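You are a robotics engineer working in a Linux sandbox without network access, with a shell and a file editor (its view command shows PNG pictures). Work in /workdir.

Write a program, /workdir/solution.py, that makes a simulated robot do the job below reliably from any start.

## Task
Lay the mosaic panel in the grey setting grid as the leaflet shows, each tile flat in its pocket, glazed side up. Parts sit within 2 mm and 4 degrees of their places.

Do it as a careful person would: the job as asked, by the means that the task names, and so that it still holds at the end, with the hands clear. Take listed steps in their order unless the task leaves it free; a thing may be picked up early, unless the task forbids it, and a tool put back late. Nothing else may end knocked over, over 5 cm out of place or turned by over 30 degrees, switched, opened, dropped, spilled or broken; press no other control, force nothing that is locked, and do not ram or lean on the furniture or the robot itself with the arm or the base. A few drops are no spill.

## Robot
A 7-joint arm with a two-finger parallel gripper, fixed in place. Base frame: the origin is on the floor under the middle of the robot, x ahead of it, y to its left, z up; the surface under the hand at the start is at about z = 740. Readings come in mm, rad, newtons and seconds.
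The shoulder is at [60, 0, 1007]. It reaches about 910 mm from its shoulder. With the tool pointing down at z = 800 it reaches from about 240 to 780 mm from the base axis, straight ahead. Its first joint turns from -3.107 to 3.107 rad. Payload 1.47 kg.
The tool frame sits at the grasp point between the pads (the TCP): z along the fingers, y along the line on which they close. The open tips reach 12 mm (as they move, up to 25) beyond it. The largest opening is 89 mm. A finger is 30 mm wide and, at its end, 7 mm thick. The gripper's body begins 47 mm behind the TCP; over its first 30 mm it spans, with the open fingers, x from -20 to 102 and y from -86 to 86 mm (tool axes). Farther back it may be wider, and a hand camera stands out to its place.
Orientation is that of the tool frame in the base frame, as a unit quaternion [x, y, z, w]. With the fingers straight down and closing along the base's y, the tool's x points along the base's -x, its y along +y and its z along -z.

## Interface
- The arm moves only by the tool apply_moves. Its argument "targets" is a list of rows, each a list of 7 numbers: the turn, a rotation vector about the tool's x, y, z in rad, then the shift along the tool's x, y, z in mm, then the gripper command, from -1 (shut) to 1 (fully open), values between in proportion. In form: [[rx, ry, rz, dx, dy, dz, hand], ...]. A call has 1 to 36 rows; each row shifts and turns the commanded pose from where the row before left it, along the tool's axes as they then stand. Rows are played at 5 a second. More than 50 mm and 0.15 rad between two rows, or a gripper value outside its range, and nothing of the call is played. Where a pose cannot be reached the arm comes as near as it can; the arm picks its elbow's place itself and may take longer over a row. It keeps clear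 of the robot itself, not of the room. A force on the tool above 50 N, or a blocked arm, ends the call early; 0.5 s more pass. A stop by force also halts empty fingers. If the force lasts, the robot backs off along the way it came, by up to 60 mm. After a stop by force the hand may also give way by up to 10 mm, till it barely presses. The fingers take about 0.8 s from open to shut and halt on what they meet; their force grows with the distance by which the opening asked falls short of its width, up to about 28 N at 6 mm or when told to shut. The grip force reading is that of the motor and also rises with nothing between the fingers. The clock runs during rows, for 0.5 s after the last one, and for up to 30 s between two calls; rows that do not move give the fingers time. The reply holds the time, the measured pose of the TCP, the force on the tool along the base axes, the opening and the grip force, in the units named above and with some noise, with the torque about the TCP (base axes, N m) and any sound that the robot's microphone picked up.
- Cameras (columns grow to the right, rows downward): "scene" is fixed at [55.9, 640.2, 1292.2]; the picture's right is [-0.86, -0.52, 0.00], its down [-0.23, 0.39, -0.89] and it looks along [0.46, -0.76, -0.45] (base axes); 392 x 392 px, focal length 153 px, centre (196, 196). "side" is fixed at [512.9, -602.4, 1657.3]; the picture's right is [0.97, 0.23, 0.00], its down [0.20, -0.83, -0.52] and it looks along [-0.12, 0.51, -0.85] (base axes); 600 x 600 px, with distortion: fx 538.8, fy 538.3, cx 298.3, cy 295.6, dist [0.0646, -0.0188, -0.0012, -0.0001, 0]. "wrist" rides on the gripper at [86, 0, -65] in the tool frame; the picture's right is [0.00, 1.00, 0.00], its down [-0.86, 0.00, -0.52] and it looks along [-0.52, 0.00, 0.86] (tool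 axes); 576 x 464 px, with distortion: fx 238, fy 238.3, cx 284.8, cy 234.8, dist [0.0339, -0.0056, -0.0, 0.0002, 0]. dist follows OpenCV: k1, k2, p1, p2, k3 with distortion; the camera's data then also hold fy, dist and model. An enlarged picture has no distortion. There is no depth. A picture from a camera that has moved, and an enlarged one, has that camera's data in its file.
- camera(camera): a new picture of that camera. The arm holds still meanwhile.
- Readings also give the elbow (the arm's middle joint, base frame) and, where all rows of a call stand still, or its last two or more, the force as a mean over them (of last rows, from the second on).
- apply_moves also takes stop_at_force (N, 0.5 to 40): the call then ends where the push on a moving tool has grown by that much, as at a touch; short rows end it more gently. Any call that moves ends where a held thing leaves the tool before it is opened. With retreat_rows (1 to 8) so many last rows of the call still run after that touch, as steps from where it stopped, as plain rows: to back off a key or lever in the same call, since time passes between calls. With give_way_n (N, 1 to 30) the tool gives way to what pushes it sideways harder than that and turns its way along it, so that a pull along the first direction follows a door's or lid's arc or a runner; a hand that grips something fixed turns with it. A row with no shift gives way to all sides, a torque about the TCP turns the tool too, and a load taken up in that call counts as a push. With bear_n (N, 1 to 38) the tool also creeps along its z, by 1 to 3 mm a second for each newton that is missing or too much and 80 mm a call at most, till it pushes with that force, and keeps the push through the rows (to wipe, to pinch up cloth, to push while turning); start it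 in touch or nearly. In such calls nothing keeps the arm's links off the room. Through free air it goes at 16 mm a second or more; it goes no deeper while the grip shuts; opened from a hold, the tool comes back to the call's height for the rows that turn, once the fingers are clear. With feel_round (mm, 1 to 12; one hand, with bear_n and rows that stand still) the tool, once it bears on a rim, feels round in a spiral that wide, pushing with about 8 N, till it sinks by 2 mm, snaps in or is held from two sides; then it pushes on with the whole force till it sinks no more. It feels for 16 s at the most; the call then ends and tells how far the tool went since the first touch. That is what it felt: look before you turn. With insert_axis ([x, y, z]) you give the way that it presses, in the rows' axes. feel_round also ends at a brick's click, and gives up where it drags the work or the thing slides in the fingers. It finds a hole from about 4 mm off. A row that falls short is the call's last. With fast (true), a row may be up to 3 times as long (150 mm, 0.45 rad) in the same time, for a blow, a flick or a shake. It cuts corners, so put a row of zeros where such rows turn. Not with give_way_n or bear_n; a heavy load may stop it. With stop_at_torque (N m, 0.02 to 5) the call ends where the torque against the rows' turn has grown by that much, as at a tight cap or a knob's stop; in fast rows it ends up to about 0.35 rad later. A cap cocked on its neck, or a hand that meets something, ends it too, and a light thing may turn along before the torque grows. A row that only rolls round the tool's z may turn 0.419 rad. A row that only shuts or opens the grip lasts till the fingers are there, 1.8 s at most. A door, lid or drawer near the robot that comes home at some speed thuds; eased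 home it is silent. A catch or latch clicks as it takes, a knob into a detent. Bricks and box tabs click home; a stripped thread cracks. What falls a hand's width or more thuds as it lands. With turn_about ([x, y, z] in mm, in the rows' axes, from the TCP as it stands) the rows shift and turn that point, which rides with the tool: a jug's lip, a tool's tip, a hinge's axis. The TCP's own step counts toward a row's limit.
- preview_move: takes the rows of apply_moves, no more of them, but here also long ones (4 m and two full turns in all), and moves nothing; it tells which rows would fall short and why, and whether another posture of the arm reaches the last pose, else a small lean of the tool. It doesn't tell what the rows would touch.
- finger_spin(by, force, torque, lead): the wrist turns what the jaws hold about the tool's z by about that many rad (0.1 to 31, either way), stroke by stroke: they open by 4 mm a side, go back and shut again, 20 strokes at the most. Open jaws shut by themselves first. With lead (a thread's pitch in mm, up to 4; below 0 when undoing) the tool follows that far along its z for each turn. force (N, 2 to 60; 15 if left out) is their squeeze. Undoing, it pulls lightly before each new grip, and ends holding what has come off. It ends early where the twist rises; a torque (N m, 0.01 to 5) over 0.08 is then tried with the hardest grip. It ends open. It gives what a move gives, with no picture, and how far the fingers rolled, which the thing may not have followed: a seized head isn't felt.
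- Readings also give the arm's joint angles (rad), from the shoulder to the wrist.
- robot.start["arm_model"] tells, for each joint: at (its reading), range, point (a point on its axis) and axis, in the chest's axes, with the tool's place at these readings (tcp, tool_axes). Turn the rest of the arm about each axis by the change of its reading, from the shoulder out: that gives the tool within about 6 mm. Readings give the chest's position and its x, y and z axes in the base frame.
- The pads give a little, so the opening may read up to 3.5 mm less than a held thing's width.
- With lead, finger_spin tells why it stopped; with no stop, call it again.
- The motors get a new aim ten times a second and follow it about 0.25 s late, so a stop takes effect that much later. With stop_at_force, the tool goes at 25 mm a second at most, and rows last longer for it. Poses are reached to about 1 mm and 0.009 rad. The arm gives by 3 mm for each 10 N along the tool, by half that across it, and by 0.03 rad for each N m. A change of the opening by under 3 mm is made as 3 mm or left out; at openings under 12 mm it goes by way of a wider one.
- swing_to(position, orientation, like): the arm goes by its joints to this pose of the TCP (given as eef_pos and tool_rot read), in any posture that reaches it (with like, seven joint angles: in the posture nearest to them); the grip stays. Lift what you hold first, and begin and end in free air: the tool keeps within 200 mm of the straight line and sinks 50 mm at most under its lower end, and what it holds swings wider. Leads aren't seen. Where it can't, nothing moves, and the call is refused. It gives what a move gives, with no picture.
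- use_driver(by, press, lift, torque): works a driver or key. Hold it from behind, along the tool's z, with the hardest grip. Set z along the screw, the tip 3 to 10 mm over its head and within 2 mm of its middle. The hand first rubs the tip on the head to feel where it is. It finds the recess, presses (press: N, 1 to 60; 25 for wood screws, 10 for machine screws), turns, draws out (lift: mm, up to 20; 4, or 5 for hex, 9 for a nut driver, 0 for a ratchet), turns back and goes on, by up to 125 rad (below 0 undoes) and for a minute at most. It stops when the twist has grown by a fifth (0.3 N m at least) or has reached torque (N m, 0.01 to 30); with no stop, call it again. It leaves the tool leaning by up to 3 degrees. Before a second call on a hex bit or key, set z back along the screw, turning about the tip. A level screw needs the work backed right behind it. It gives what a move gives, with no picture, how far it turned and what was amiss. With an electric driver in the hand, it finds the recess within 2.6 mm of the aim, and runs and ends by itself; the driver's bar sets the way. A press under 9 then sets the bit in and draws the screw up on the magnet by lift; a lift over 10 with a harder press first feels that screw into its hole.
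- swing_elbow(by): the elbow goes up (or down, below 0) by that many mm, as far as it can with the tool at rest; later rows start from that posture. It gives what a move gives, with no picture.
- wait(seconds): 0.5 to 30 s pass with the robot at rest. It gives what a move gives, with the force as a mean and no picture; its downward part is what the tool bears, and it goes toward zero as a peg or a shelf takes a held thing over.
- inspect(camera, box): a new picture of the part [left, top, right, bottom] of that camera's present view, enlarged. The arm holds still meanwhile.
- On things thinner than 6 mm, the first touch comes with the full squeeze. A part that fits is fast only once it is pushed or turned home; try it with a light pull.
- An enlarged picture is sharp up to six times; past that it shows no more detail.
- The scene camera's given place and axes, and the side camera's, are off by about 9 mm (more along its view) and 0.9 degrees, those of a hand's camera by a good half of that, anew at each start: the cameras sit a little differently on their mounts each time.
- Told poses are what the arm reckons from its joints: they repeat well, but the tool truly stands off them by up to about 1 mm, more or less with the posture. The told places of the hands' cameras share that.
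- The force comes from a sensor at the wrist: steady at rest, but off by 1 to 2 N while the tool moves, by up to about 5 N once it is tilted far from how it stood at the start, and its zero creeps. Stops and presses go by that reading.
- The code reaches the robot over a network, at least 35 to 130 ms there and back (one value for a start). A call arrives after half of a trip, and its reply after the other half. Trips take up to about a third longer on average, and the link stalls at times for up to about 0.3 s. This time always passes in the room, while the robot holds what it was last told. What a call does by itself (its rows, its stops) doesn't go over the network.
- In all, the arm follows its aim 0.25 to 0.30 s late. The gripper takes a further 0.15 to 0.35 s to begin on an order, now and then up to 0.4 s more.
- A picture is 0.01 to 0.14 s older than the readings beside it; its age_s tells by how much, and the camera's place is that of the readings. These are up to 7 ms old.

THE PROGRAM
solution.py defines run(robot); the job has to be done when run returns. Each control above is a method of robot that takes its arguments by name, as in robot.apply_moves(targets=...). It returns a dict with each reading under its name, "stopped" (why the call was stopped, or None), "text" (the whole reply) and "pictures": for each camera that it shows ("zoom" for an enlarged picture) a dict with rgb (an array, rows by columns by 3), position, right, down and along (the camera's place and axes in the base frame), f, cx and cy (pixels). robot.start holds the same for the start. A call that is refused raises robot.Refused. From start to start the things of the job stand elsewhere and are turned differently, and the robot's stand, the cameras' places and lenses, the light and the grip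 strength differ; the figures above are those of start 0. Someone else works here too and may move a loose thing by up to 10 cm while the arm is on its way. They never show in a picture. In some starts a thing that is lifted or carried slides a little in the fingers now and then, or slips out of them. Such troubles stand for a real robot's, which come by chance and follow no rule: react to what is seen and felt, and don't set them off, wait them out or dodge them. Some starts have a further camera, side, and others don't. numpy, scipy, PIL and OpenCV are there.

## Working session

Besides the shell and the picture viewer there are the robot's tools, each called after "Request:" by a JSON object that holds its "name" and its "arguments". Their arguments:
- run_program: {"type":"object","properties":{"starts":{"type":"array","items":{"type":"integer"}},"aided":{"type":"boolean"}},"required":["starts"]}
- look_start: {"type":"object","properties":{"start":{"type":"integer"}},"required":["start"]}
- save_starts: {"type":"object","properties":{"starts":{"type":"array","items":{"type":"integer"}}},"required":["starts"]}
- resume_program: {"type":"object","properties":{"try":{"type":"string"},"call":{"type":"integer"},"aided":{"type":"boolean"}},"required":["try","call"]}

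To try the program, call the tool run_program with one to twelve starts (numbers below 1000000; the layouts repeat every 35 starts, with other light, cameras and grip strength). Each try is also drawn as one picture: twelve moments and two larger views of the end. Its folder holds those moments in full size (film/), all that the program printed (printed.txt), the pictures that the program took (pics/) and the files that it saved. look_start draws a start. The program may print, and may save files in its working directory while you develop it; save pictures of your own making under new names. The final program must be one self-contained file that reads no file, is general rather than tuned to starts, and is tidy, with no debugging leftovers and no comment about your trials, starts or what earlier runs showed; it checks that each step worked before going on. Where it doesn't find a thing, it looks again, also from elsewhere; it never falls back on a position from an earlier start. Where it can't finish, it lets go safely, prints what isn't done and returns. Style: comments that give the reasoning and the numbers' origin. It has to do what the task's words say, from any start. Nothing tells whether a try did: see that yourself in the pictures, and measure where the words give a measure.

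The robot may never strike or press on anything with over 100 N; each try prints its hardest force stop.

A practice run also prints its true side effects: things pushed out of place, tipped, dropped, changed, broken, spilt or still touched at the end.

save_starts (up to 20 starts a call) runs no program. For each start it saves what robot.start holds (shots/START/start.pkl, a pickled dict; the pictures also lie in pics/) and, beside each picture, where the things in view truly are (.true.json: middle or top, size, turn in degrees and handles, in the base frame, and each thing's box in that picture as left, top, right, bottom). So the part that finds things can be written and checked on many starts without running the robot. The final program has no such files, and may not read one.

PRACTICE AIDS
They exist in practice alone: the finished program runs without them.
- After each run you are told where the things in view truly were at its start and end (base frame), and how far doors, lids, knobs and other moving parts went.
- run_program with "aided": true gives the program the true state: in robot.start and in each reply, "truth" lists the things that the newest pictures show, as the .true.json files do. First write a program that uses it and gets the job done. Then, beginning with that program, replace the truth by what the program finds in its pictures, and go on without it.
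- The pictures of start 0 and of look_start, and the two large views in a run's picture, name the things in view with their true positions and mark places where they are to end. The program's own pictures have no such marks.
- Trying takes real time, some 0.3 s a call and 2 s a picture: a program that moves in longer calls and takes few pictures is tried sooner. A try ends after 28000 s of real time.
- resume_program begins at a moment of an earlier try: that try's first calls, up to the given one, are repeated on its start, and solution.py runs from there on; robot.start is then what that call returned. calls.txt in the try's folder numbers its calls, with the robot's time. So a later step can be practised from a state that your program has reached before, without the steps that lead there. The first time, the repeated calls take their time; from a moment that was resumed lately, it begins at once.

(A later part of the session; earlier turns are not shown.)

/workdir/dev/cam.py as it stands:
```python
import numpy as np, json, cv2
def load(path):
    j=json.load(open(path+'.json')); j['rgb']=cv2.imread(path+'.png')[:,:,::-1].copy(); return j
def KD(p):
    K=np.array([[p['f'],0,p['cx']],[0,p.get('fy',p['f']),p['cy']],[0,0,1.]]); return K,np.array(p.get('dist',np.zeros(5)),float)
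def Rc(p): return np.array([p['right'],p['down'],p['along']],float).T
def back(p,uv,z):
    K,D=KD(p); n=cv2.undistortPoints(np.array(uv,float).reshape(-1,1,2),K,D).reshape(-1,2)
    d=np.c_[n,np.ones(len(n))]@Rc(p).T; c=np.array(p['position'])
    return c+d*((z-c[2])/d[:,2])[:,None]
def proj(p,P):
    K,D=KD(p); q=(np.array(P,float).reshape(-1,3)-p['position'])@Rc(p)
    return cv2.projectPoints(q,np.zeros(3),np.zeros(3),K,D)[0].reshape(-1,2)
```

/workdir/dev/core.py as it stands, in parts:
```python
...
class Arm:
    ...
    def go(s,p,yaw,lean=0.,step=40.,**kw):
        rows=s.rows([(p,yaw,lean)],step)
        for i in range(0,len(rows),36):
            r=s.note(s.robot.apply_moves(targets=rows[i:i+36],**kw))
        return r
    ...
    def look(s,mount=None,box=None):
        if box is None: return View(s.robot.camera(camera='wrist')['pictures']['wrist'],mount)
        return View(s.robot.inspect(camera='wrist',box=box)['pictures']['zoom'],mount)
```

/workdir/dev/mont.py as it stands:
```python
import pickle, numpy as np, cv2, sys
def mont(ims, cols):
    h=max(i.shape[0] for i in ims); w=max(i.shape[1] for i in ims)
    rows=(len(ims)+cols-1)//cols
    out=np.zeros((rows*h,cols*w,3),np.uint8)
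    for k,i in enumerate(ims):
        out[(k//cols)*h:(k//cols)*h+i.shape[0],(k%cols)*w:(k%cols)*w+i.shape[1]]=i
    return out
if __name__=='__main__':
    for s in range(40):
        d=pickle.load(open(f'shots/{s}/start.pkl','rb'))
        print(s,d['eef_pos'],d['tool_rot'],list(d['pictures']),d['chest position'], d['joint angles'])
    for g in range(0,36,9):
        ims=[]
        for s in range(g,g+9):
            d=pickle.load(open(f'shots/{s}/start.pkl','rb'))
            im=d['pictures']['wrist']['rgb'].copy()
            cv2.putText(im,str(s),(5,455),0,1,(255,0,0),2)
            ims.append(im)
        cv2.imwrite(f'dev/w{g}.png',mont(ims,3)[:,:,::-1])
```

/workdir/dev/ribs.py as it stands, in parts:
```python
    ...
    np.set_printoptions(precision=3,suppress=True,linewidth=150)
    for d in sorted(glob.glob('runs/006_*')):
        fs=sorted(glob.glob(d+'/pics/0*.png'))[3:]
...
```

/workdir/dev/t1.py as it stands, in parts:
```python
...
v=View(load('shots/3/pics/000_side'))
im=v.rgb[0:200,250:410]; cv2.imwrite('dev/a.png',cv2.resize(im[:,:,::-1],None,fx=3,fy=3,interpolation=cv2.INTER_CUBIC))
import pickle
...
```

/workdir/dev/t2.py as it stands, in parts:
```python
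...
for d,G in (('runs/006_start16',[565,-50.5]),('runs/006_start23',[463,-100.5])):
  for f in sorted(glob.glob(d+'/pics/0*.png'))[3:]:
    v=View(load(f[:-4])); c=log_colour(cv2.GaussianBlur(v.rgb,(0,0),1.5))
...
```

```bash
cd /workdir; cat > dev/p1_base.py <<'E'
"""Lay the mosaic panel in its setting grid, in the leaflet's order.

Only the wrist camera is used.  Its mount is calibrated on the grid's ribs, the
table is surveyed from above, and each tile is then looked at before the grasp,
in the hand over its pocket, and once more after it has been let go.

The joints between laid tiles are 3 mm and a finger is 7 mm thick, so a tile is
pinched by its top 4 mm only and let go with the fingertips just over its
neighbours; the tapered ribs guide it down the rest of the way.  Tiles that are
out of reach or too near the plate are first slid clear under a fingertip.

Lengths are in mm, angles in rad, forces in N, all in the robot's base frame.
"""
import itertools
import math
from collections import namedtuple

import cv2
import numpy as np
from scipy.ndimage import gaussian_filter1d
from scipy.optimize import least_squares
from scipy.spatial.transform import Rotation

# ------------------------------------------------------------------ the work

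# The leaflet's steps 2 to 6 (step 1 is the empty grid), as (colour, column, row,
# columns, rows) in its view from above: row 0 is the farthest from the robot.
STEPS = (
    (("green", 0, 0, 4, 1), ("white", 4, 0, 2, 1), ("green", 6, 0, 4, 1)),
    (("yellow", 0, 1, 1, 2), ("white", 1, 1, 2, 2), ("grey", 3, 1, 2, 1),
     ("blue", 5, 1, 2, 1), ("grey", 7, 1, 1, 2), ("blue", 8, 1, 2, 2)),
    (("yellow", 3, 2, 2, 2), ("yellow", 5, 2, 2, 2)),
    (("blue", 0, 3, 2, 2), ("grey", 2, 3, 1, 2), ("blue", 3, 4, 2, 1),
     ("grey", 5, 4, 2, 1), ("white", 7, 3, 2, 2), ("yellow", 9, 3, 1, 2)),
    (("green", 0, 5, 4, 1), ("white", 4, 5, 2, 1), ("green", 6, 5, 4, 1)),
)
COLUMNS, ROWS = 10, 6

# Sizes of the parts, measured by touch and in close pictures.
TABLE_Z = 740.0
PITCH, JOINT, THICK = 26.0, 3.0, 12.0   # tiles are 23, 49 or 101 long
EDGE_RADIUS = 1.0                       # rounding of a tile's edges
PLATE_HALF = (143.0, 91.0, 6.0)         # the plate is as thick as a tile
RIB_HEIGHT = 4.5                        # ribs taper from 2 mm to 0.5 mm at the top
BOARD_WIDTH, BOARD_HEIGHT, BOARD_SLOPE = 434.0, 310.0, math.radians(60)   # the leaflet
TOP_Z = TABLE_Z + THICK                 # top of a loose tile, and floor of a pocket

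# ------------------------------------------------------------------ the robot

SHOULDER = np.array([60.0, 0.0, 1007.0])
# From the arm model: shoulder to wrist is 649 when stretched (some is kept in hand),
# and the wrist lies 247 behind the TCP and 76 off the tool's axis.
ARM_LENGTH, WRIST_BACK, WRIST_ASIDE = 642.0, 247.0, 76.0
UPRIGHT_REACH = 700.0       # 649 + 76 from the shoulder's axis, less room to correct
MAX_ROLL = 2.6              # the last joint ends 3.05 either side of "camera outward"
FULL_OPENING = 88.8
FINGER_HALF_WIDTH, FINGER_THICK = 15.0, 7.0
# How far the tips stand beyond the TCP at each opening, found by touching the table.
TIP_OPENINGS = (0.0, 24.0, 36.0, 49.0, 58.0, 70.0, 89.0)
TIP_LENGTHS = (24.4, 25.4, 24.7, 23.1, 21.4, 18.5, 12.3)

GRIP_DEPTH = 4.0            # just under the rib height: let go at the mouth of the pocket
LOOK_Z = 830.0              # TCP height of the empty hand: a tile shows clear of the fingers
CARRY_Z = 808.0             # a carried tile clears laid ones by 10, and has little to fall
TOUCH_FORCE = 3.0           # above the 1 to 2 N error of the moving sensor
BUMP_FORCE = 6.0            # ends a descent that should meet nothing

UP = np.array([0.0, 0.0, 1.0])


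class Trouble(Exception):
    """Something without which the job can't go on."""


# ------------------------------------------------------------------ geometry

def wrap(angle, period=2 * math.pi):
    return (angle + period / 2) % period - period / 2


def rot_z(angle):
    c, s = math.cos(angle), math.sin(angle)
    return np.array([[c, -s, 0.0], [s, c, 0.0], [0.0, 0.0, 1.0]])


def rot(vector):
    return Rotation.from_rotvec(vector).as_matrix()


def heading(angle):
    return np.array([math.cos(angle), math.sin(angle), 0.0])


def at_height(p, z):
    return np.array([p[0], p[1], z])


def gap(p, q):
    """Distance in plan."""
    return math.hypot(p[0] - q[0], p[1] - q[1])


def azimuth(p):
    return math.atan2(p[1] - SHOULDER[1], p[0] - SHOULDER[0])


def tip_length(opening):
    return float(np.interp(opening, TIP_OPENINGS, TIP_LENGTHS))


class Pose(namedtuple("Pose", "p yaw lean", defaults=(0.0,))):
    """A tool pose: yaw is the bearing of the camera's side, lean tips the fingers that way."""

    @classmethod
    def of(cls, p, axes):
        return cls(p, math.atan2(axes[0, 1], -axes[1, 1]), math.atan2(axes[2, 0], -axes[2, 2]))

    @property
    def axes(self):
        return rot_z(self.yaw) @ rot([0.0, -self.lean, 0.0]) @ np.diag([1.0, -1.0, -1.0])

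    @property
    def roll(self):
        """Yaw counted from straight outward, which is what the last joint has to supply."""
        return wrap(self.yaw - azimuth(self.p))

    def at(self, z):
        return self._replace(p=at_height(self.p, z))

    def towards(self, other, share):
        """The pose part way to another, never turning through the last joint's stop."""
        turn = azimuth(other.p) + other.roll - azimuth(self.p) - self.roll
        return Pose(self.p + share * (other.p - self.p), self.yaw + share * turn,
                    self.lean + share * (other.lean - self.lean))

    def within_arm_length(self):
        z = self.axes[:, 2]
        d = self.p - WRIST_BACK * z - SHOULDER
        return math.hypot(d @ z, np.linalg.norm(d - z * (d @ z)) - WRIST_ASIDE) < ARM_LENGTH


class Box:
    """A block with its middle p, axes R and half sizes."""

    def __init__(self, p, R, half):
        self.p, self.R, self.half = np.array(p, float), R, np.array(half, float)

    @property
    def yaw(self):
        return math.atan2(self.R[1, 0], self.R[0, 0])

    @property
    def tilt(self):
        return math.acos(min(1.0, abs(self.R[2, 2])))

    def world(self, local):
        return np.asarray(local) @ self.R.T + self.p

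    def local(self, world):
        return (np.asarray(world) - self.p) @ self.R

    def corners(self):
        return self.world(np.array(list(itertools.product((-1, 1), repeat=3))) * self.half)

    def outline(self):
        """Points round the footprint, under 8 mm apart so that no tile fits between."""
        a, b = self.half[:2]
        xs, ys = np.linspace(-a, a, int(a / 4) + 2), np.linspace(-b, b, int(b / 4) + 2)
        return self.world([(x, s * b, 0) for x in xs for s in (-1, 1)]
                          + [(s * a, y, 0) for y in ys for s in (-1, 1)])

    def distance(self, points):
        """Signed distance in plan from the footprint."""
        d = np.abs(((points - self.p) @ rot_z(self.yaw))[..., :2]) - self.half[:2]
        return np.linalg.norm(np.maximum(d, 0), axis=-1) + np.minimum(d.max(-1), 0)

    def clearance(self, other):
        return min(self.distance(other.outline()).min(), other.distance(self.corners()).min())

    def hides(self, eye, points):
        """Which points lie behind or in this block, seen from the eye."""
        origin, ray = self.local(eye), (points - eye) @ self.R + 1e-9
        a, b = (-self.half - origin) / ray, (self.half - origin) / ray
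        enter, leave = np.minimum(a, b).max(-1), np.maximum(a, b).min(-1)
        return (enter < leave) & (enter < 1) & (leave > 0)


class Tile(Box):
    """A tile, with its length along its own x."""

    def __init__(self, colour, size, p, R):
        super().__init__(p, R, (size[0] / 2, size[1] / 2, THICK / 2))
        self.colour, self.size = colour, tuple(size)
        self.shade = math.inf       # darkest it has looked: glare only ever brightens
        self.setbacks = 0

    @property
    def kind(self):
        return self.colour, self.size

    @property
    def symmetry(self):
        return math.pi / 2 if self.size[0] == self.size[1] else math.pi

    def placed(self, p, R=None):
        return Tile(self.colour, self.size, p, self.R if R is None else R)


class Pocket:
    def __init__(self, colour, column, row, columns, rows):
        self.colour, self.cells = colour, (column, row, columns, rows)
        self.size = (max(columns, rows) * PITCH - JOINT, min(columns, rows) * PITCH - JOINT)
        self.kind = (colour, self.size)
        self.middle = np.array([(column + columns / 2 - COLUMNS / 2) * PITCH,
                                (ROWS / 2 - row - rows / 2) * PITCH, THICK / 2])
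        self.turn = math.pi / 2 if rows > columns else 0.0

    def __str__(self):
        return "the %s %.0f x %.0f tile at column %d, row %d" % (
            self.colour, *self.size, self.cells[0] + 1, self.cells[1] + 1)

    def tile(self, grid):
        """The tile as it should end up."""
        return Tile(self.colour, self.size, grid.world(self.middle), rot_z(grid.yaw + self.turn))


POCKETS = [Pocket(*entry) for step in STEPS for entry in step]
SIZES = {p.colour: sorted({q.size for q in POCKETS if q.colour == p.colour}) for p in POCKETS}


def grid_at(x, y, z, yaw):
    """The plate, with its origin on the pockets' floor, x to the right and y away."""
    return Box((x, y, z), rot_z(yaw), PLATE_HALF)


def rib_pieces():
    """Middles (at the top) and normals of the ribs, cut into lengths of one pitch."""
    pieces = set()
    for pocket in POCKETS:
        column, row, columns, rows = pocket.cells
        pieces |= {(column + i + 0.5, r, 0, 1) for i in range(columns) for r in (row, row + rows)}
        pieces |= {(c, row + j + 0.5, 1, 0) for j in range(rows) for c in (column, column + columns)}
    a = np.array(sorted(pieces))
    middles = np.c_[(a[:, 0] - COLUMNS / 2) * PITCH, (ROWS / 2 - a[:, 1]) * PITCH,
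                    np.full(len(a), RIB_HEIGHT)]
    return middles, np.c_[a[:, 2:], np.zeros(len(a))]


RIB_MIDDLES, RIB_NORMALS = rib_pieces()


class Board:
    """The leaflet: a board that rises away from its lower edge, with a prop behind it."""

    def __init__(self, foot, yaw):
        self.foot, self.R = at_height(foot, TABLE_Z), rot_z(yaw)

    def corners(self):
        back, top = BOARD_HEIGHT * math.cos(BOARD_SLOPE), BOARD_HEIGHT * math.sin(BOARD_SLOPE)
        local = [(s * BOARD_WIDTH / 2, y, z) for s in (-1, 1) for y, z in ((0, 0), (back, top), (back, 0))]
        return np.array(local) @ self.R.T + self.foot

    def distance(self, points):
        """Distance from the board and all that lies behind it."""
        q = (points - self.foot) @ self.R
        d = np.stack([np.abs(q[..., 0]) - BOARD_WIDTH / 2,
                      q[..., 2] * math.cos(BOARD_SLOPE) - q[..., 1] * math.sin(BOARD_SLOPE),
                      q[..., 2] - BOARD_HEIGHT * math.sin(BOARD_SLOPE)], -1)
        return np.hypot(np.maximum(d[..., 0], 0), np.maximum(d[..., 1:].max(-1), 0)) \
            + np.minimum(d.max(-1), 0)

    def hand_clearance(self, pose, opening):
        """Room round the hand, taken as balls (x, y, z, radius in the tool's frame)."""
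        y = opening / 2
        balls = np.array([(0, s * (y + dy), z, r) for s in (-1, 1)
                          for dy, z, r in ((3, 15, 17), (10, -15, 22), (15, -55, 27))]
                         + [(0, 0, -z, 55) for z in (90, 140, 190, 240, 290)]
                         + [(-48, 0, -95, 32), (86, 0, -66, 26)], float)
        return (self.distance(balls[:, :3] @ pose.axes.T + pose.p) - balls[:, 3]).min()

    def in_front(self, pose):
        """The pose drawn back to where the hand (110 in radius) can turn freely."""
        depth = (pose.p - self.foot) @ self.R[:, 1] + 125.0
        return pose._replace(p=pose.p - max(depth, 0.0) * self.R[:, 1])

E
cat > dev/p2_see.py <<'E'

# ------------------------------------------------------------------ pictures

class View:
    """A wrist picture, its camera corrected by the mount's error (shift, turn)."""

    def __init__(self, picture, mount, fingers=()):
        # Logarithms make shading additive: red/green, blue/green and brightness.
        log = np.log(np.asarray(picture["rgb"], np.float32) + 8)
        self.colour = np.stack([log[..., 0] - log[..., 1], log[..., 2] - log[..., 1], log[..., 1]], -1)
        self.K = np.array([[picture["f"], 0, picture["cx"]],
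                           [0, picture.get("fy", picture["f"]), picture["cy"]], [0, 0, 1.0]])
        self.dist = np.array(picture.get("dist", np.zeros(5)), float)
        axes = np.array([picture["right"], picture["down"], picture["along"]], float).T
        self.told = np.array(picture["position"], float), Rotation.from_matrix(axes).as_matrix()
        self.fingers = list(fingers)
        self.set_mount(mount)

    def set_mount(self, mount):
        p, R = self.told
        self.p, self.R = p + R @ mount[:3], R @ rot(mount[3:])

    def project(self, points):
        q = (points - self.p) @ self.R
        x, y = (q[..., i] / np.maximum(q[..., 2], 1e-3) for i in (0, 1))
        r2 = np.minimum(x * x + y * y, 4.0)     # the lens model folds back far outside the picture
        k1, k2, p1, p2, k3 = self.dist
        gain = 1 + r2 * (k1 + r2 * (k2 + r2 * k3))
        u = x * gain + 2 * p1 * x * y + p2 * (r2 + 2 * x * x)
        v = y * gain + p1 * (r2 + 2 * y * y) + 2 * p2 * x * y
        return np.stack([self.K[0, 0] * u + self.K[0, 2], self.K[1, 1] * v + self.K[1, 2]], -1)

    def on_plane(self, pixels, z):
        flat = cv2.undistortPoints(np.array(pixels, float).reshape(-1, 1, 2), self.K, self.dist)
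        rays = np.c_[flat.reshape(-1, 2), np.ones(len(flat))] @ self.R.T
        return self.p + rays * ((z - self.p[2]) / np.minimum(rays[:, 2], -1e-3))[:, None]

    def sees(self, points, blocks=()):
        uv = self.project(points)
        height, width = self.colour.shape[:2]
        seen = (uv > 2).all(-1) & (uv[..., 0] < width - 3) & (uv[..., 1] < height - 3)
        for block in (*self.fingers, *blocks):
            seen &= ~block.hides(self.p, points)
        return seen

    def sample(self, pixels):
        # remap wants a picture-shaped list, each side under 32768.
        flat = np.clip(pixels, -1e4, 1e4).reshape(-1, 2)
        padded = np.zeros((-(-len(flat) // 512) * 512, 2), np.float32)
        padded[:len(flat)] = flat
        out = cv2.remap(self.colour, padded.reshape(-1, 512, 2), None, cv2.INTER_LINEAR,
                        borderMode=cv2.BORDER_REPLICATE)
        return out.reshape(-1, 3)[:len(flat)].reshape(*pixels.shape[:-1], 3)

    def cover(self, mask, corners):
        """Clears the outline of a convex body from a mask."""
        between = np.linspace(0, 1, 5)[:, None, None, None]     # the lens bends straight edges
        points = (corners[:, None] * between + corners[None] * (1 - between)).reshape(-1, 3)
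        points = points[(points - self.p) @ self.R[:, 2] > 10]
        if len(points) > 2:
            cv2.fillConvexPoly(mask, cv2.convexHull(self.project(points).round().astype(np.int32)), 0)


def plan_points(middle, yaw, xs, ys):
    x, y = np.meshgrid(xs, ys)
    return np.stack([x, y, np.zeros_like(x)], -1) @ rot_z(yaw).T + middle


def peak(values, i):
    """Where between samples the top at index i lies, by a parabola."""
    bend = values[i - 1] - 2 * values[i] + values[i + 1]
    return i + (0.5 * (values[i - 1] - values[i + 1]) / bend if bend < 0 else 0.0)


# ------------------------------------------------------------------ finding the grid

def find_plate(view):
    """The plate to within some mm, and its colour, which serves as the neutral grey."""
    step = 2.5
    axis = np.arange(-700, 700, step)
    points = plan_points(at_height(view.p, TOP_Z), 0.0, axis, axis)
    seen = view.sees(points)
    colour = cv2.GaussianBlur(view.sample(view.project(points)), (0, 0), 1.0)
    red, blue, light = np.moveaxis(colour, -1, 0)
    wood = seen & (red > 0.08) & (red < 0.36) & (blue > -0.62) & (blue < -0.2) & (light > 4.3)
    if wood.sum() < 1000:
        return None
    # Against the wood the plate is 0.19 less red, 0.33 bluer and about as bright.
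    off = np.abs(colour - np.median(colour[wood], 0) - (-0.19, 0.35, 0.05))
    for brightness_range in (0.25, 0.4):
        mask = (seen & (off < (0.12, 0.14, brightness_range)).all(-1)).astype(np.uint8)
        mask = cv2.morphologyEx(mask, cv2.MORPH_CLOSE, np.ones((3, 3), np.uint8))
        # Opening by 55 mm takes off tiles that touch it.
        mask = cv2.morphologyEx(mask, cv2.MORPH_OPEN, cv2.getStructuringElement(cv2.MORPH_ELLIPSE, (23, 23)))
        for contour in cv2.findContours(mask, cv2.RETR_EXTERNAL, cv2.CHAIN_APPROX_SIMPLE)[0]:
            (x, y), (long, short), degrees = cv2.minAreaRect(contour)
            if long < short:
                long, short, degrees = short, long, degrees + 90
            misfit = np.abs(np.array([long, short]) * step - 2 * np.array(PLATE_HALF[:2])).max()
            if misfit < 25 and cv2.contourArea(contour) > 0.85 * long * short:
                middle = points[0, 0] + (x * step, y * step, 0)
                right = azimuth(middle) - math.pi / 2
                grid = grid_at(*middle, right + wrap(math.radians(degrees) - right, math.pi))
                return grid, np.median(colour[seen & (grid.distance(points) < -15)], 0)
    return None


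def rib_marks(view, grid, span, blocks=()):
    """Rows (piece, u, v, weight): the bright line along each rib's top, sought within span."""
    step, pad = 0.1, 30
    offsets = np.arange(-span - pad * step, span + (pad + 0.5) * step, step)
    middles, normals = grid.world(RIB_MIDDLES), RIB_NORMALS @ grid.R.T
    lines = middles[:, None] + np.cross(normals, UP)[:, None] * np.linspace(-9, 9, 13)[:, None]
    seen = view.sees(lines + 0.8 * normals[:, None], blocks) & view.sees(lines - 0.8 * normals[:, None], blocks)
    marks = []
    for i in np.flatnonzero(seen.sum(1) >= 6):
        points = lines[i, seen[i]][:, None] + offsets[:, None] * normals[i]
        profile = np.median(view.sample(view.project(points))[..., 2], 0)
        scale = np.linalg.norm(view.project(middles[i] + normals[i]) - view.project(middles[i]))
        blur = max(0.6 / scale, 0.12) / step
        fine = gaussian_filter1d(profile, blur)
        ridge = fine - gaussian_filter1d(profile, 3 * blur) + 0.3 * (fine - np.median(profile))
        k = pad + int(np.argmax(ridge[pad:-pad]))
        if ridge[k] > 0.04 and pad < k < len(offsets) - pad - 1:
            pixel = view.project(middles[i] + normals[i] * (offsets[0] + peak(ridge, k) * step))
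            marks.append((i, *pixel, 1 / math.hypot(0.08, 0.35 / scale)))   # 0.08 mm and 0.35 px
    return np.array(marks).reshape(-1, 4)


def rib_errors(view, marks, grid):
    """How far each mark lies off its rib, in units of its expected error."""
    if not len(marks):
        return np.zeros(0)
    i = marks[:, 0].astype(int)
    found = grid.local(view.on_plane(marks[:, 1:3], grid.p[2] + RIB_HEIGHT))
    return ((found - RIB_MIDDLES[i]) * RIB_NORMALS[i]).sum(1) * marks[:, 3]


def soften(errors):
    """Errors whose squares add up to Cauchy's loss, so that stray marks count for little."""
    return np.sign(errors) * np.sqrt(np.log1p(errors ** 2))


def calibrate(views, grid):
    """The camera's mount error and the grid's place that together explain all the views.

    The grid's height stays as given.  Each view may shift by itself as well, since
    the told poses are off by up to 1 mm, differently in each posture.
    """
    def unpack(x):
        for view, shift in zip(views, x[9:].reshape(-1, 3)):
            view.set_mount(x[:6])
            view.p = view.p + shift
        return grid_at(x[6], x[7], grid.p[2], x[8])

    def residuals(x, marks, slack):
        found = unpack(x)
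        errors = np.concatenate([rib_errors(v, m, found) for v, m in zip(views, marks)])
        return np.r_[soften(errors / slack), x[:3] / 8, x[3:6] / 0.015, x[9:] / 0.15]

    x = np.r_[np.zeros(6), grid.p[:2], grid.yaw, np.zeros(3 * len(views))]
    scale = np.r_[1, 1, 1, 0.005, 0.005, 0.005, 1, 1, 0.005, np.ones(3 * len(views))]
    for span, slack in ((11, 10), (11, 4), (3, 2), (1.5, 1)):
        marks = [rib_marks(view, unpack(x), span) for view in views]
        x = least_squares(residuals, x, x_scale=scale, args=(marks, slack), max_nfev=40).x
    found = unpack(x)
    errors = [np.abs(rib_errors(v, m, found)) for v, m in zip(views, marks)]
    if min(len(e) for e in errors) < 8 or max(np.median(e) for e in errors) > 1.5:
        return None
    return x[:6], found


def refit_grid(view, grid, blocks):
    """The grid as this very view has it, which takes out the posture's error."""
    marks = rib_marks(view, grid, 1.6, blocks)

    def moved(x):
        # Turned about the camera's foot, so that the prior on the shift holds where we look.
        pivot = at_height(view.p, grid.p[2])
        return grid_at(*(pivot + rot_z(x[3]) @ (grid.p - pivot) + x[:3]), grid.yaw + x[3])

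    spread = np.array([0.5, 0.5, 0.3, 0.002])
    x = np.zeros(4)
    for slack in (4, 1.5):
        x = least_squares(lambda x: np.r_[soften(rib_errors(view, marks, moved(x)) / slack), x / spread],
                          x, x_scale=spread).x
    return moved(x)


def find_board(views, grid, neutral):
    """The leaflet, by the white margin along its lower edge beyond the grid."""
    step = 3.0
    xs, ys = np.arange(-520, 520, step), np.arange(90, 480, step)
    across, band, cap = int(BOARD_WIDTH / step), 4, 8
    best = (0.5, None)
    for turn in np.radians(np.arange(-30, 30.1, 1.5)):
        points = plan_points(at_height(grid.p, TABLE_Z + 3), grid.yaw + turn, xs, ys)
        votes, count = 0.0, 1e-3
        for view in views:
            red, blue, light = np.moveaxis(view.sample(view.project(points)) - neutral, -1, 0)
            seen = view.sees(points)
            votes = votes + (seen & (red < 0.11) & (blue > -0.17) & (light > -0.15))
            count = count + seen
        paper = (votes / count).astype(np.float32)
        edge, ends = cv2.blur(paper, (across, band)), cv2.blur(paper, (cap, band))
        reach = (across + cap) // 2
        score = edge - np.roll(edge, band, 0) - 0.2 * (np.roll(ends, reach, 1) + np.roll(ends, -reach, 1))
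        row, column = np.unravel_index(np.argmax(score[band:-band]), score[band:-band].shape)
        if score[row + band, column] > best[0]:
            best = (score[row + band, column], Board(points[row + band // 2, column], grid.yaw + turn))
    return best[1]


# ------------------------------------------------------------------ finding tiles

Edges = namedtuple("Edges", "offsets strength jacobian scale weight side")


def tile_edges(view, tile, span, blocks, sunk):
    """Edge strength across each visible 10 mm piece of the tile's edges, within span (mm).

    A sunk tile stands in a pocket, whose ribs hide its lower edges.
    """
    eye, unit = tile.local(view.p), np.eye(3)
    pixels_per_mm = view.K[0, 0] / np.linalg.norm(eye)
    pieces = []
    for number, (axis, sign) in enumerate(itertools.product((0, 1), (-1, 1))):
        along, side = unit[1 - axis], sign * unit[axis]
        length = tile.half[1 - axis] - 2.5
        count = max(2, round(length / 5))
        for face in (UP, -UP):
            core = (side + face) * (tile.half - EDGE_RADIUS)
            ray = (eye - core) * (1 - along)
            ray /= np.linalg.norm(ray)
            flank = (ray @ side) * THICK * pixels_per_mm        # width of the side face in pixels
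            if face[2] > 0 and flank > (0 if sunk else 4):
                bulge, weight = (side + face) / math.sqrt(2), 0.5   # a soft change of shade
            elif (face[2] > 0) == (flank <= 0) and not (sunk and face[2] < 0):
                bulge, weight = np.cross(along, ray), 1.0           # the outline
                bulge *= np.sign(bulge @ (side + face))
            else:
                continue
            for k in range(count):
                stations = ((k + np.linspace(0.1, 0.9, 5)) / count * 2 - 1) * length
                pieces.append((core + EDGE_RADIUS * bulge + stations[:, None] * along, weight, number))
    local = np.array([piece[0] for piece in pieces])
    keep = view.sees(tile.world(local), blocks).all(1)
    if not keep.any():
        return None
    local = local[keep]
    pixels = view.project(tile.world(local))
    tangent = pixels[:, -1] - pixels[:, 0]
    normal = tangent[:, ::-1] * (1, -1) / np.linalg.norm(tangent, axis=1)[:, None]
    middle = local[:, 2]
    motions = [np.tile(e, (len(middle), 1)) for e in unit] + [np.cross(e, middle) for e in unit]
    jacobian = np.stack([((view.project(tile.world(middle + 1e-3 * m)) - pixels[:, 2]) * normal).sum(1) / 1e-3
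                         for m in motions], -1)
    scale = np.linalg.norm(jacobian[:, :3], axis=1)
    steps = int(2 * (span * scale.max() + 5))
    offsets = np.arange(-steps, steps + 1) * 0.5
    profile = view.sample(pixels[:, :, None] + offsets[:, None] * normal[:, None, None]).mean(1)
    # Hue counts for more than brightness, which shadows and ribs change too.  The factor
    # (a blur of 2 samples times root 2 pi) turns the slope into the height of the step.
    slope = gaussian_filter1d(profile * (1.5, 1.5, 1.0), 2.0, axis=1, order=1)
    return Edges(offsets, 5.0 * np.linalg.norm(slope, axis=-1), jacobian, scale,
                 np.array([piece[1] for piece in pieces])[keep], np.array([piece[2] for piece in pieces])[keep])


def fit_tile(views, guess, search, spread, blocks=(), sunk=False):
    """Fits the tile's edges to the pictures; gives the tile and the share of its edges found.

    The six freedoms are shifts along and turns about the tile's own axes.  Those
    in search ({freedom: (range, step)}) are first tried all through; spread holds the
    standard deviation to be expected of each.
    """
    spread = np.array(spread, float)

    def shifted(x):
        return guess.placed(guess.world(x[:3]), guess.R @ rot(x[3:]))

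    def edges(x, span):
        found = (tile_edges(view, shifted(x), span, blocks, sunk) for view in views)
        return [e for e in found if e is not None]

    ranges = [search.get(k, (0, 1)) for k in range(6)]
    tries = np.array(list(itertools.product(*(np.arange(-r, r + s / 2, s) for r, s in ranges))))
    score = -0.01 * ((tries / spread) ** 2).sum(1)
    coarse = edges(np.zeros(6), sum(r * (1 if k < 3 else guess.half[0]) for k, (r, _) in enumerate(ranges)))
    for e in coarse:
        # Saturated, so that one glaring line doesn't outweigh the tile's four edges.
        worth = e.strength / (e.strength + 0.2)
        index = np.clip(np.rint((tries @ e.jacobian.T - e.offsets[0]) * 2), 0, len(e.offsets) - 1).astype(int)
        score += worth[np.arange(len(worth)), index] @ e.weight / e.weight.sum() / len(coarse)
    x = tries[np.argmax(score)]

    share = 0.0
    for window in (1.5, 1.0, 0.7):
        rows = []
        for e in edges(x, window):
            for strength, jacobian, scale, weight, side in zip(e.strength, e.jacobian, e.scale, e.weight, e.side):
                reach = max(window * scale, 1.6)
                tops = np.flatnonzero((strength[1:-1] > strength[:-2]) & (strength[1:-1] >= strength[2:])) + 1
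                tops = tops[(np.abs(e.offsets[tops]) <= reach) & (strength[tops] > 0.06)]
                offset, trust = 0.0, 0.0
                if len(tops):
                    k = tops[np.argmax(strength[tops] * np.exp(-0.5 * (e.offsets[tops] / reach) ** 2))]
                    offset, trust = e.offsets[0] + 0.5 * peak(strength, k), min(1.0, strength[k] / 0.15)
                sigma = math.hypot(0.2 * scale, 0.35)       # 0.2 mm of rounded edge, 0.35 px
                rows.append((*(jacobian / sigma), offset / sigma, trust, weight, side))
        if len(rows) < 4:
            return shifted(x), 0.0
        rows = np.array(rows)
        A, b, trust, weight, side = rows[:, :6], *rows[:, 6:].T
        change = np.zeros(6)
        for _ in range(6):
            w = trust * weight ** 2 / (1 + ((b - A @ change) / 1.5) ** 2)
            change = np.linalg.solve(A.T @ (A * w[:, None]) + np.diag(spread ** -2),
                                     A.T @ (w * b) - x / spread ** 2)
        x = x + change
        good = trust * (np.abs(b - A @ change) < 2.5)
        share = float(np.mean([np.average(good[side == s], weights=weight[side == s]) for s in set(side)]))
    return shifted(x), share


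def colour_masks(colour):
    """Which colours (counted from the plate's grey) could be each glaze.

    The limits lie between the wood (0.18, -0.32, 0) and the glazes: white (0.04, -0.05, 0.37),
    grey (0.03, 0, -0.48), green (-0.39, -0.24, -0.05), blue (-0.33, 0.32, -0.36), yellow
    (0.28, -0.92, 0.06).
    """
    red, blue, light = np.moveaxis(colour, -1, 0)
    plain = (np.abs(red) < 0.13) & (blue > -0.19) & (blue < 0.12)
    return {"yellow": (blue < -0.55) & (red > 0.05),
            "green": (red < -0.13) & (blue < -0.03),
            "blue": (red < -0.1) & (blue > 0.11),
            "white": plain & (light > 0.12),
            "grey": plain & (light < -0.2) & (light > -1.1)}


def read_glaze(view, tile, neutral, blocks=()):
    """The name and brightness of the top's colour where it glares least."""
    spots = plan_points(UP * THICK / 2, 0.0, np.linspace(-1, 1, 9) * (tile.half[0] - 4),
                        np.linspace(-1, 1, 5) * (tile.half[1] - 4)).reshape(-1, 3)
    spots = tile.world(spots)
    spots = spots[view.sees(spots, blocks)]
    if len(spots) < 15:
        return None, math.inf
    colours = view.sample(view.project(spots)) - neutral
    colour = np.median(colours[np.argsort(colours[:, 2])[:len(colours) // 2]], 0)
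    names = [name for name, fits in colour_masks(colour).items() if fits]
    return (names[0] if names else None), float(colour[2])


def blobs(view, mask, z):
    """Tile-sized patches of a mask, as (middle, yaw, length, width) on the plane at z."""
    mask = cv2.morphologyEx(mask.astype(np.uint8), cv2.MORPH_OPEN, np.ones((4, 4), np.uint8))
    for contour in cv2.findContours(mask, cv2.RETR_EXTERNAL, cv2.CHAIN_APPROX_NONE)[0]:
        outline = view.on_plane(contour, z)[:, :2].astype(np.float32)
        middle, (long, short), degrees = cv2.minAreaRect(outline)
        if long < short:
            long, short, degrees = short, long, degrees + 90
        if 35 < long < 125 and 14 < short < 75 and cv2.contourArea(outline) > 0.55 * long * short:
            yield at_height(middle, z), math.radians(degrees), long, short


def find_tiles(view, grid, board, neutral):
    """The tiles lying flat on the table in this view."""
    colour = cv2.GaussianBlur(view.colour, (0, 0), 0.8) - neutral
    table = (colour[..., 2] > -1.1).astype(np.uint8)
    view.cover(table, Box(grid.p - UP * THICK / 2, grid.R, grid.half + (1, 1, 0)).corners())
    view.cover(table, Box(grid.p + UP * THICK / 2, grid.R, grid.half - (13, 13, 0)).corners())
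    if board:
        view.cover(table, board.corners())
    # A glaring tile has no one colour, but still isn't wood.
    not_wood = (colour[..., 0] < 0.08) | (colour[..., 1] < -0.5) | (colour[..., 2] > 0.35)
    found = []
    for mask in (*colour_masks(colour).values(), not_wood):
        for middle, yaw, long, short in blobs(view, mask & (table > 0), TOP_Z):
            if gap(middle, view.p) > 1.5 * (view.p[2] - TOP_Z) + 40 or gap(middle, SHOULDER) > 950:
                continue
            if any(tile.distance(middle) < 0 for tile in found):
                continue
            # A side face adds up to 12 to a patch, so 23 and 49 wide may both fit.
            fits = [fit_tile([view], Tile(None, size, middle - UP * THICK / 2, rot_z(yaw)),
                             {0: (8, 1), 1: (8, 1), 5: (0.21, 0.03)}, (6, 6, 0.3, 0.002, 0.002, 0.15))
                    for size in {pocket.size for pocket in POCKETS}
                    if -14 < long - size[0] < 24 and -10 < short - size[1] < 22]
            tile, share = max(fits, key=lambda fit: fit[1], default=(None, 0.0))
            if share > 0.75 and view.sees(tile.outline() + UP * THICK / 2).mean() > 0.8:
                tile.colour, tile.shade = read_glaze(view, tile, neutral)
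                if tile.colour is None or tile.size not in SIZES[tile.colour]:
                    tile.colour, tile.shade = None, math.inf
                found.append(tile)
    return found

E
cat dev/p1_base.py dev/p2_see.py > dev/lib.py
cat > dev/t3.py <<'E'
from lib import *
from cam import load
from mont import mont
import glob,time,json,sys
np.set_printoptions(precision=2,suppress=True,linewidth=150)
def draw(im,v,t,col=(255,0,0),k=1):
    c=v.project(t.corners())*k+(k-1)/2
    for i,j in ((1,3),(3,7),(7,5),(5,1)): cv2.line(im,tuple((c[i]*16).astype(int)),tuple((c[j]*16).astype(int)),col,1,cv2.LINE_AA,4)
out=[]
for d in sorted(glob.glob('runs/006_*')):
    s=int(d.split('start')[1]); fs=sorted(glob.glob(d+'/pics/0*.png'))[3:]
    P=[load(f[:-4]) for f in fs]; V=[View(p,np.zeros(6)) for p in P]
    t0=time.time(); g,neu=find_plate(V[0]); m,g=calibrate(V[5::2],g); t1=time.time()
    for v in V: v.set_mount(m)
    b=find_board(V[1:4],g,neu); t2=time.time()
    print(d,m*[1,1,1,1e3,1e3,1e3],g.p,g.yaw*1e3,g.local(b.foot),t1-t0,t2-t1)
    th=json.load(open(f'shots/{s}/pics/000_side.true.json'))['things']
    for p,v in zip(P[1:4],V[1:4]):
        t0=time.time(); T=find_tiles(v,g,b,neu); im=p['rgb'].copy(); E=[]
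        for t in T:
            draw(im,v,t); cv2.putText(im,str(t.colour)[:3],tuple(v.project(t.p).astype(int)),0,.4,(255,0,255))
            for k in th:
                if gap(k['centre'],t.p)<15: E.append([*(t.p-k['centre'])[:2],math.degrees(wrap(t.yaw-math.radians(k['yaw']),t.symmetry))])
        c=v.project(b.corners()).astype(int); cv2.line(im,tuple(c[0]),tuple(c[3]),(0,0,255)); draw(im,v,Box(g.p-UP*6,g.R,g.half))
        print('  ',len(T),np.mean(E,0),np.abs(E).max(0),round(time.time()-t0,1)); out.append(im)
cv2.imwrite('dev/a.png',mont(out,3)[:,:,::-1])
E
python3 dev/t3.py
```

```text
runs/006_start0 [ 4.13  2.77 12.03 -0.77  1.35 -8.96] [464.87  -0.88 752.  ] -1569.312229488785 [-15.57 212.67 -12.  ] 0.3899674415588379 0.3626976013183594
   6 [-0.19 -1.76  0.13] [0.99 2.79 0.67] 0.1
   11 [-0.35 -1.04  0.12] [1.24 2.15 1.49] 0.2
   9 [-0.31 -0.98  0.2 ] [1.39 2.27 0.68] 0.2
runs/006_start16 [ 4.8   1.18 -3.51  0.12  7.33 -6.37] [565.04 -50.49 752.  ] -1571.5132229112548 [ 22.41 206.48 -12.  ] 0.3648722171783447 0.3840653896331787
   8 [-0.75  0.02  0.01] [1.43 0.76 0.55] 0.1
   7 [-0.    0.89 -0.44] [0.51 1.66 1.07] 0.2
   5 [-0.14  0.28 -0.31] [0.55 0.59 0.69] 0.2
runs/006_start23 [-2.61  3.23 -1.84  3.44  3.24 -2.13] [ 463.25 -100.5   752.  ] -1572.226152388426 [ 50. 216. -12.] 0.3678433895111084 0.3808004856109619
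   9 [-1.46  0.42 -0.14] [1.97 0.98 0.77] 0.1
   14 [-1.71  0.69  0.06] [2.28 1.71 0.66] 0.2
   8 [-1.3  -0.17  0.16] [2.18 1.03 0.76] 0.1
runs/006_start27 [-2.59  2.54 -2.79  7.16  1.66  1.  ] [434.16 294.01 752.  ] -786.097481417278 [ -1. 189. -12.] 0.3517930507659912 0.3832058906555176
   9 [-0.44  1.4  -0.05] [1.2  2.41 0.58] 0.1
   9 [-1.16  1.39 -0.02] [1.45 2.11 0.83] 0.2
   5 [-0.97  0.97 -0.02] [1.6  1.71 0.22] 0.2
```

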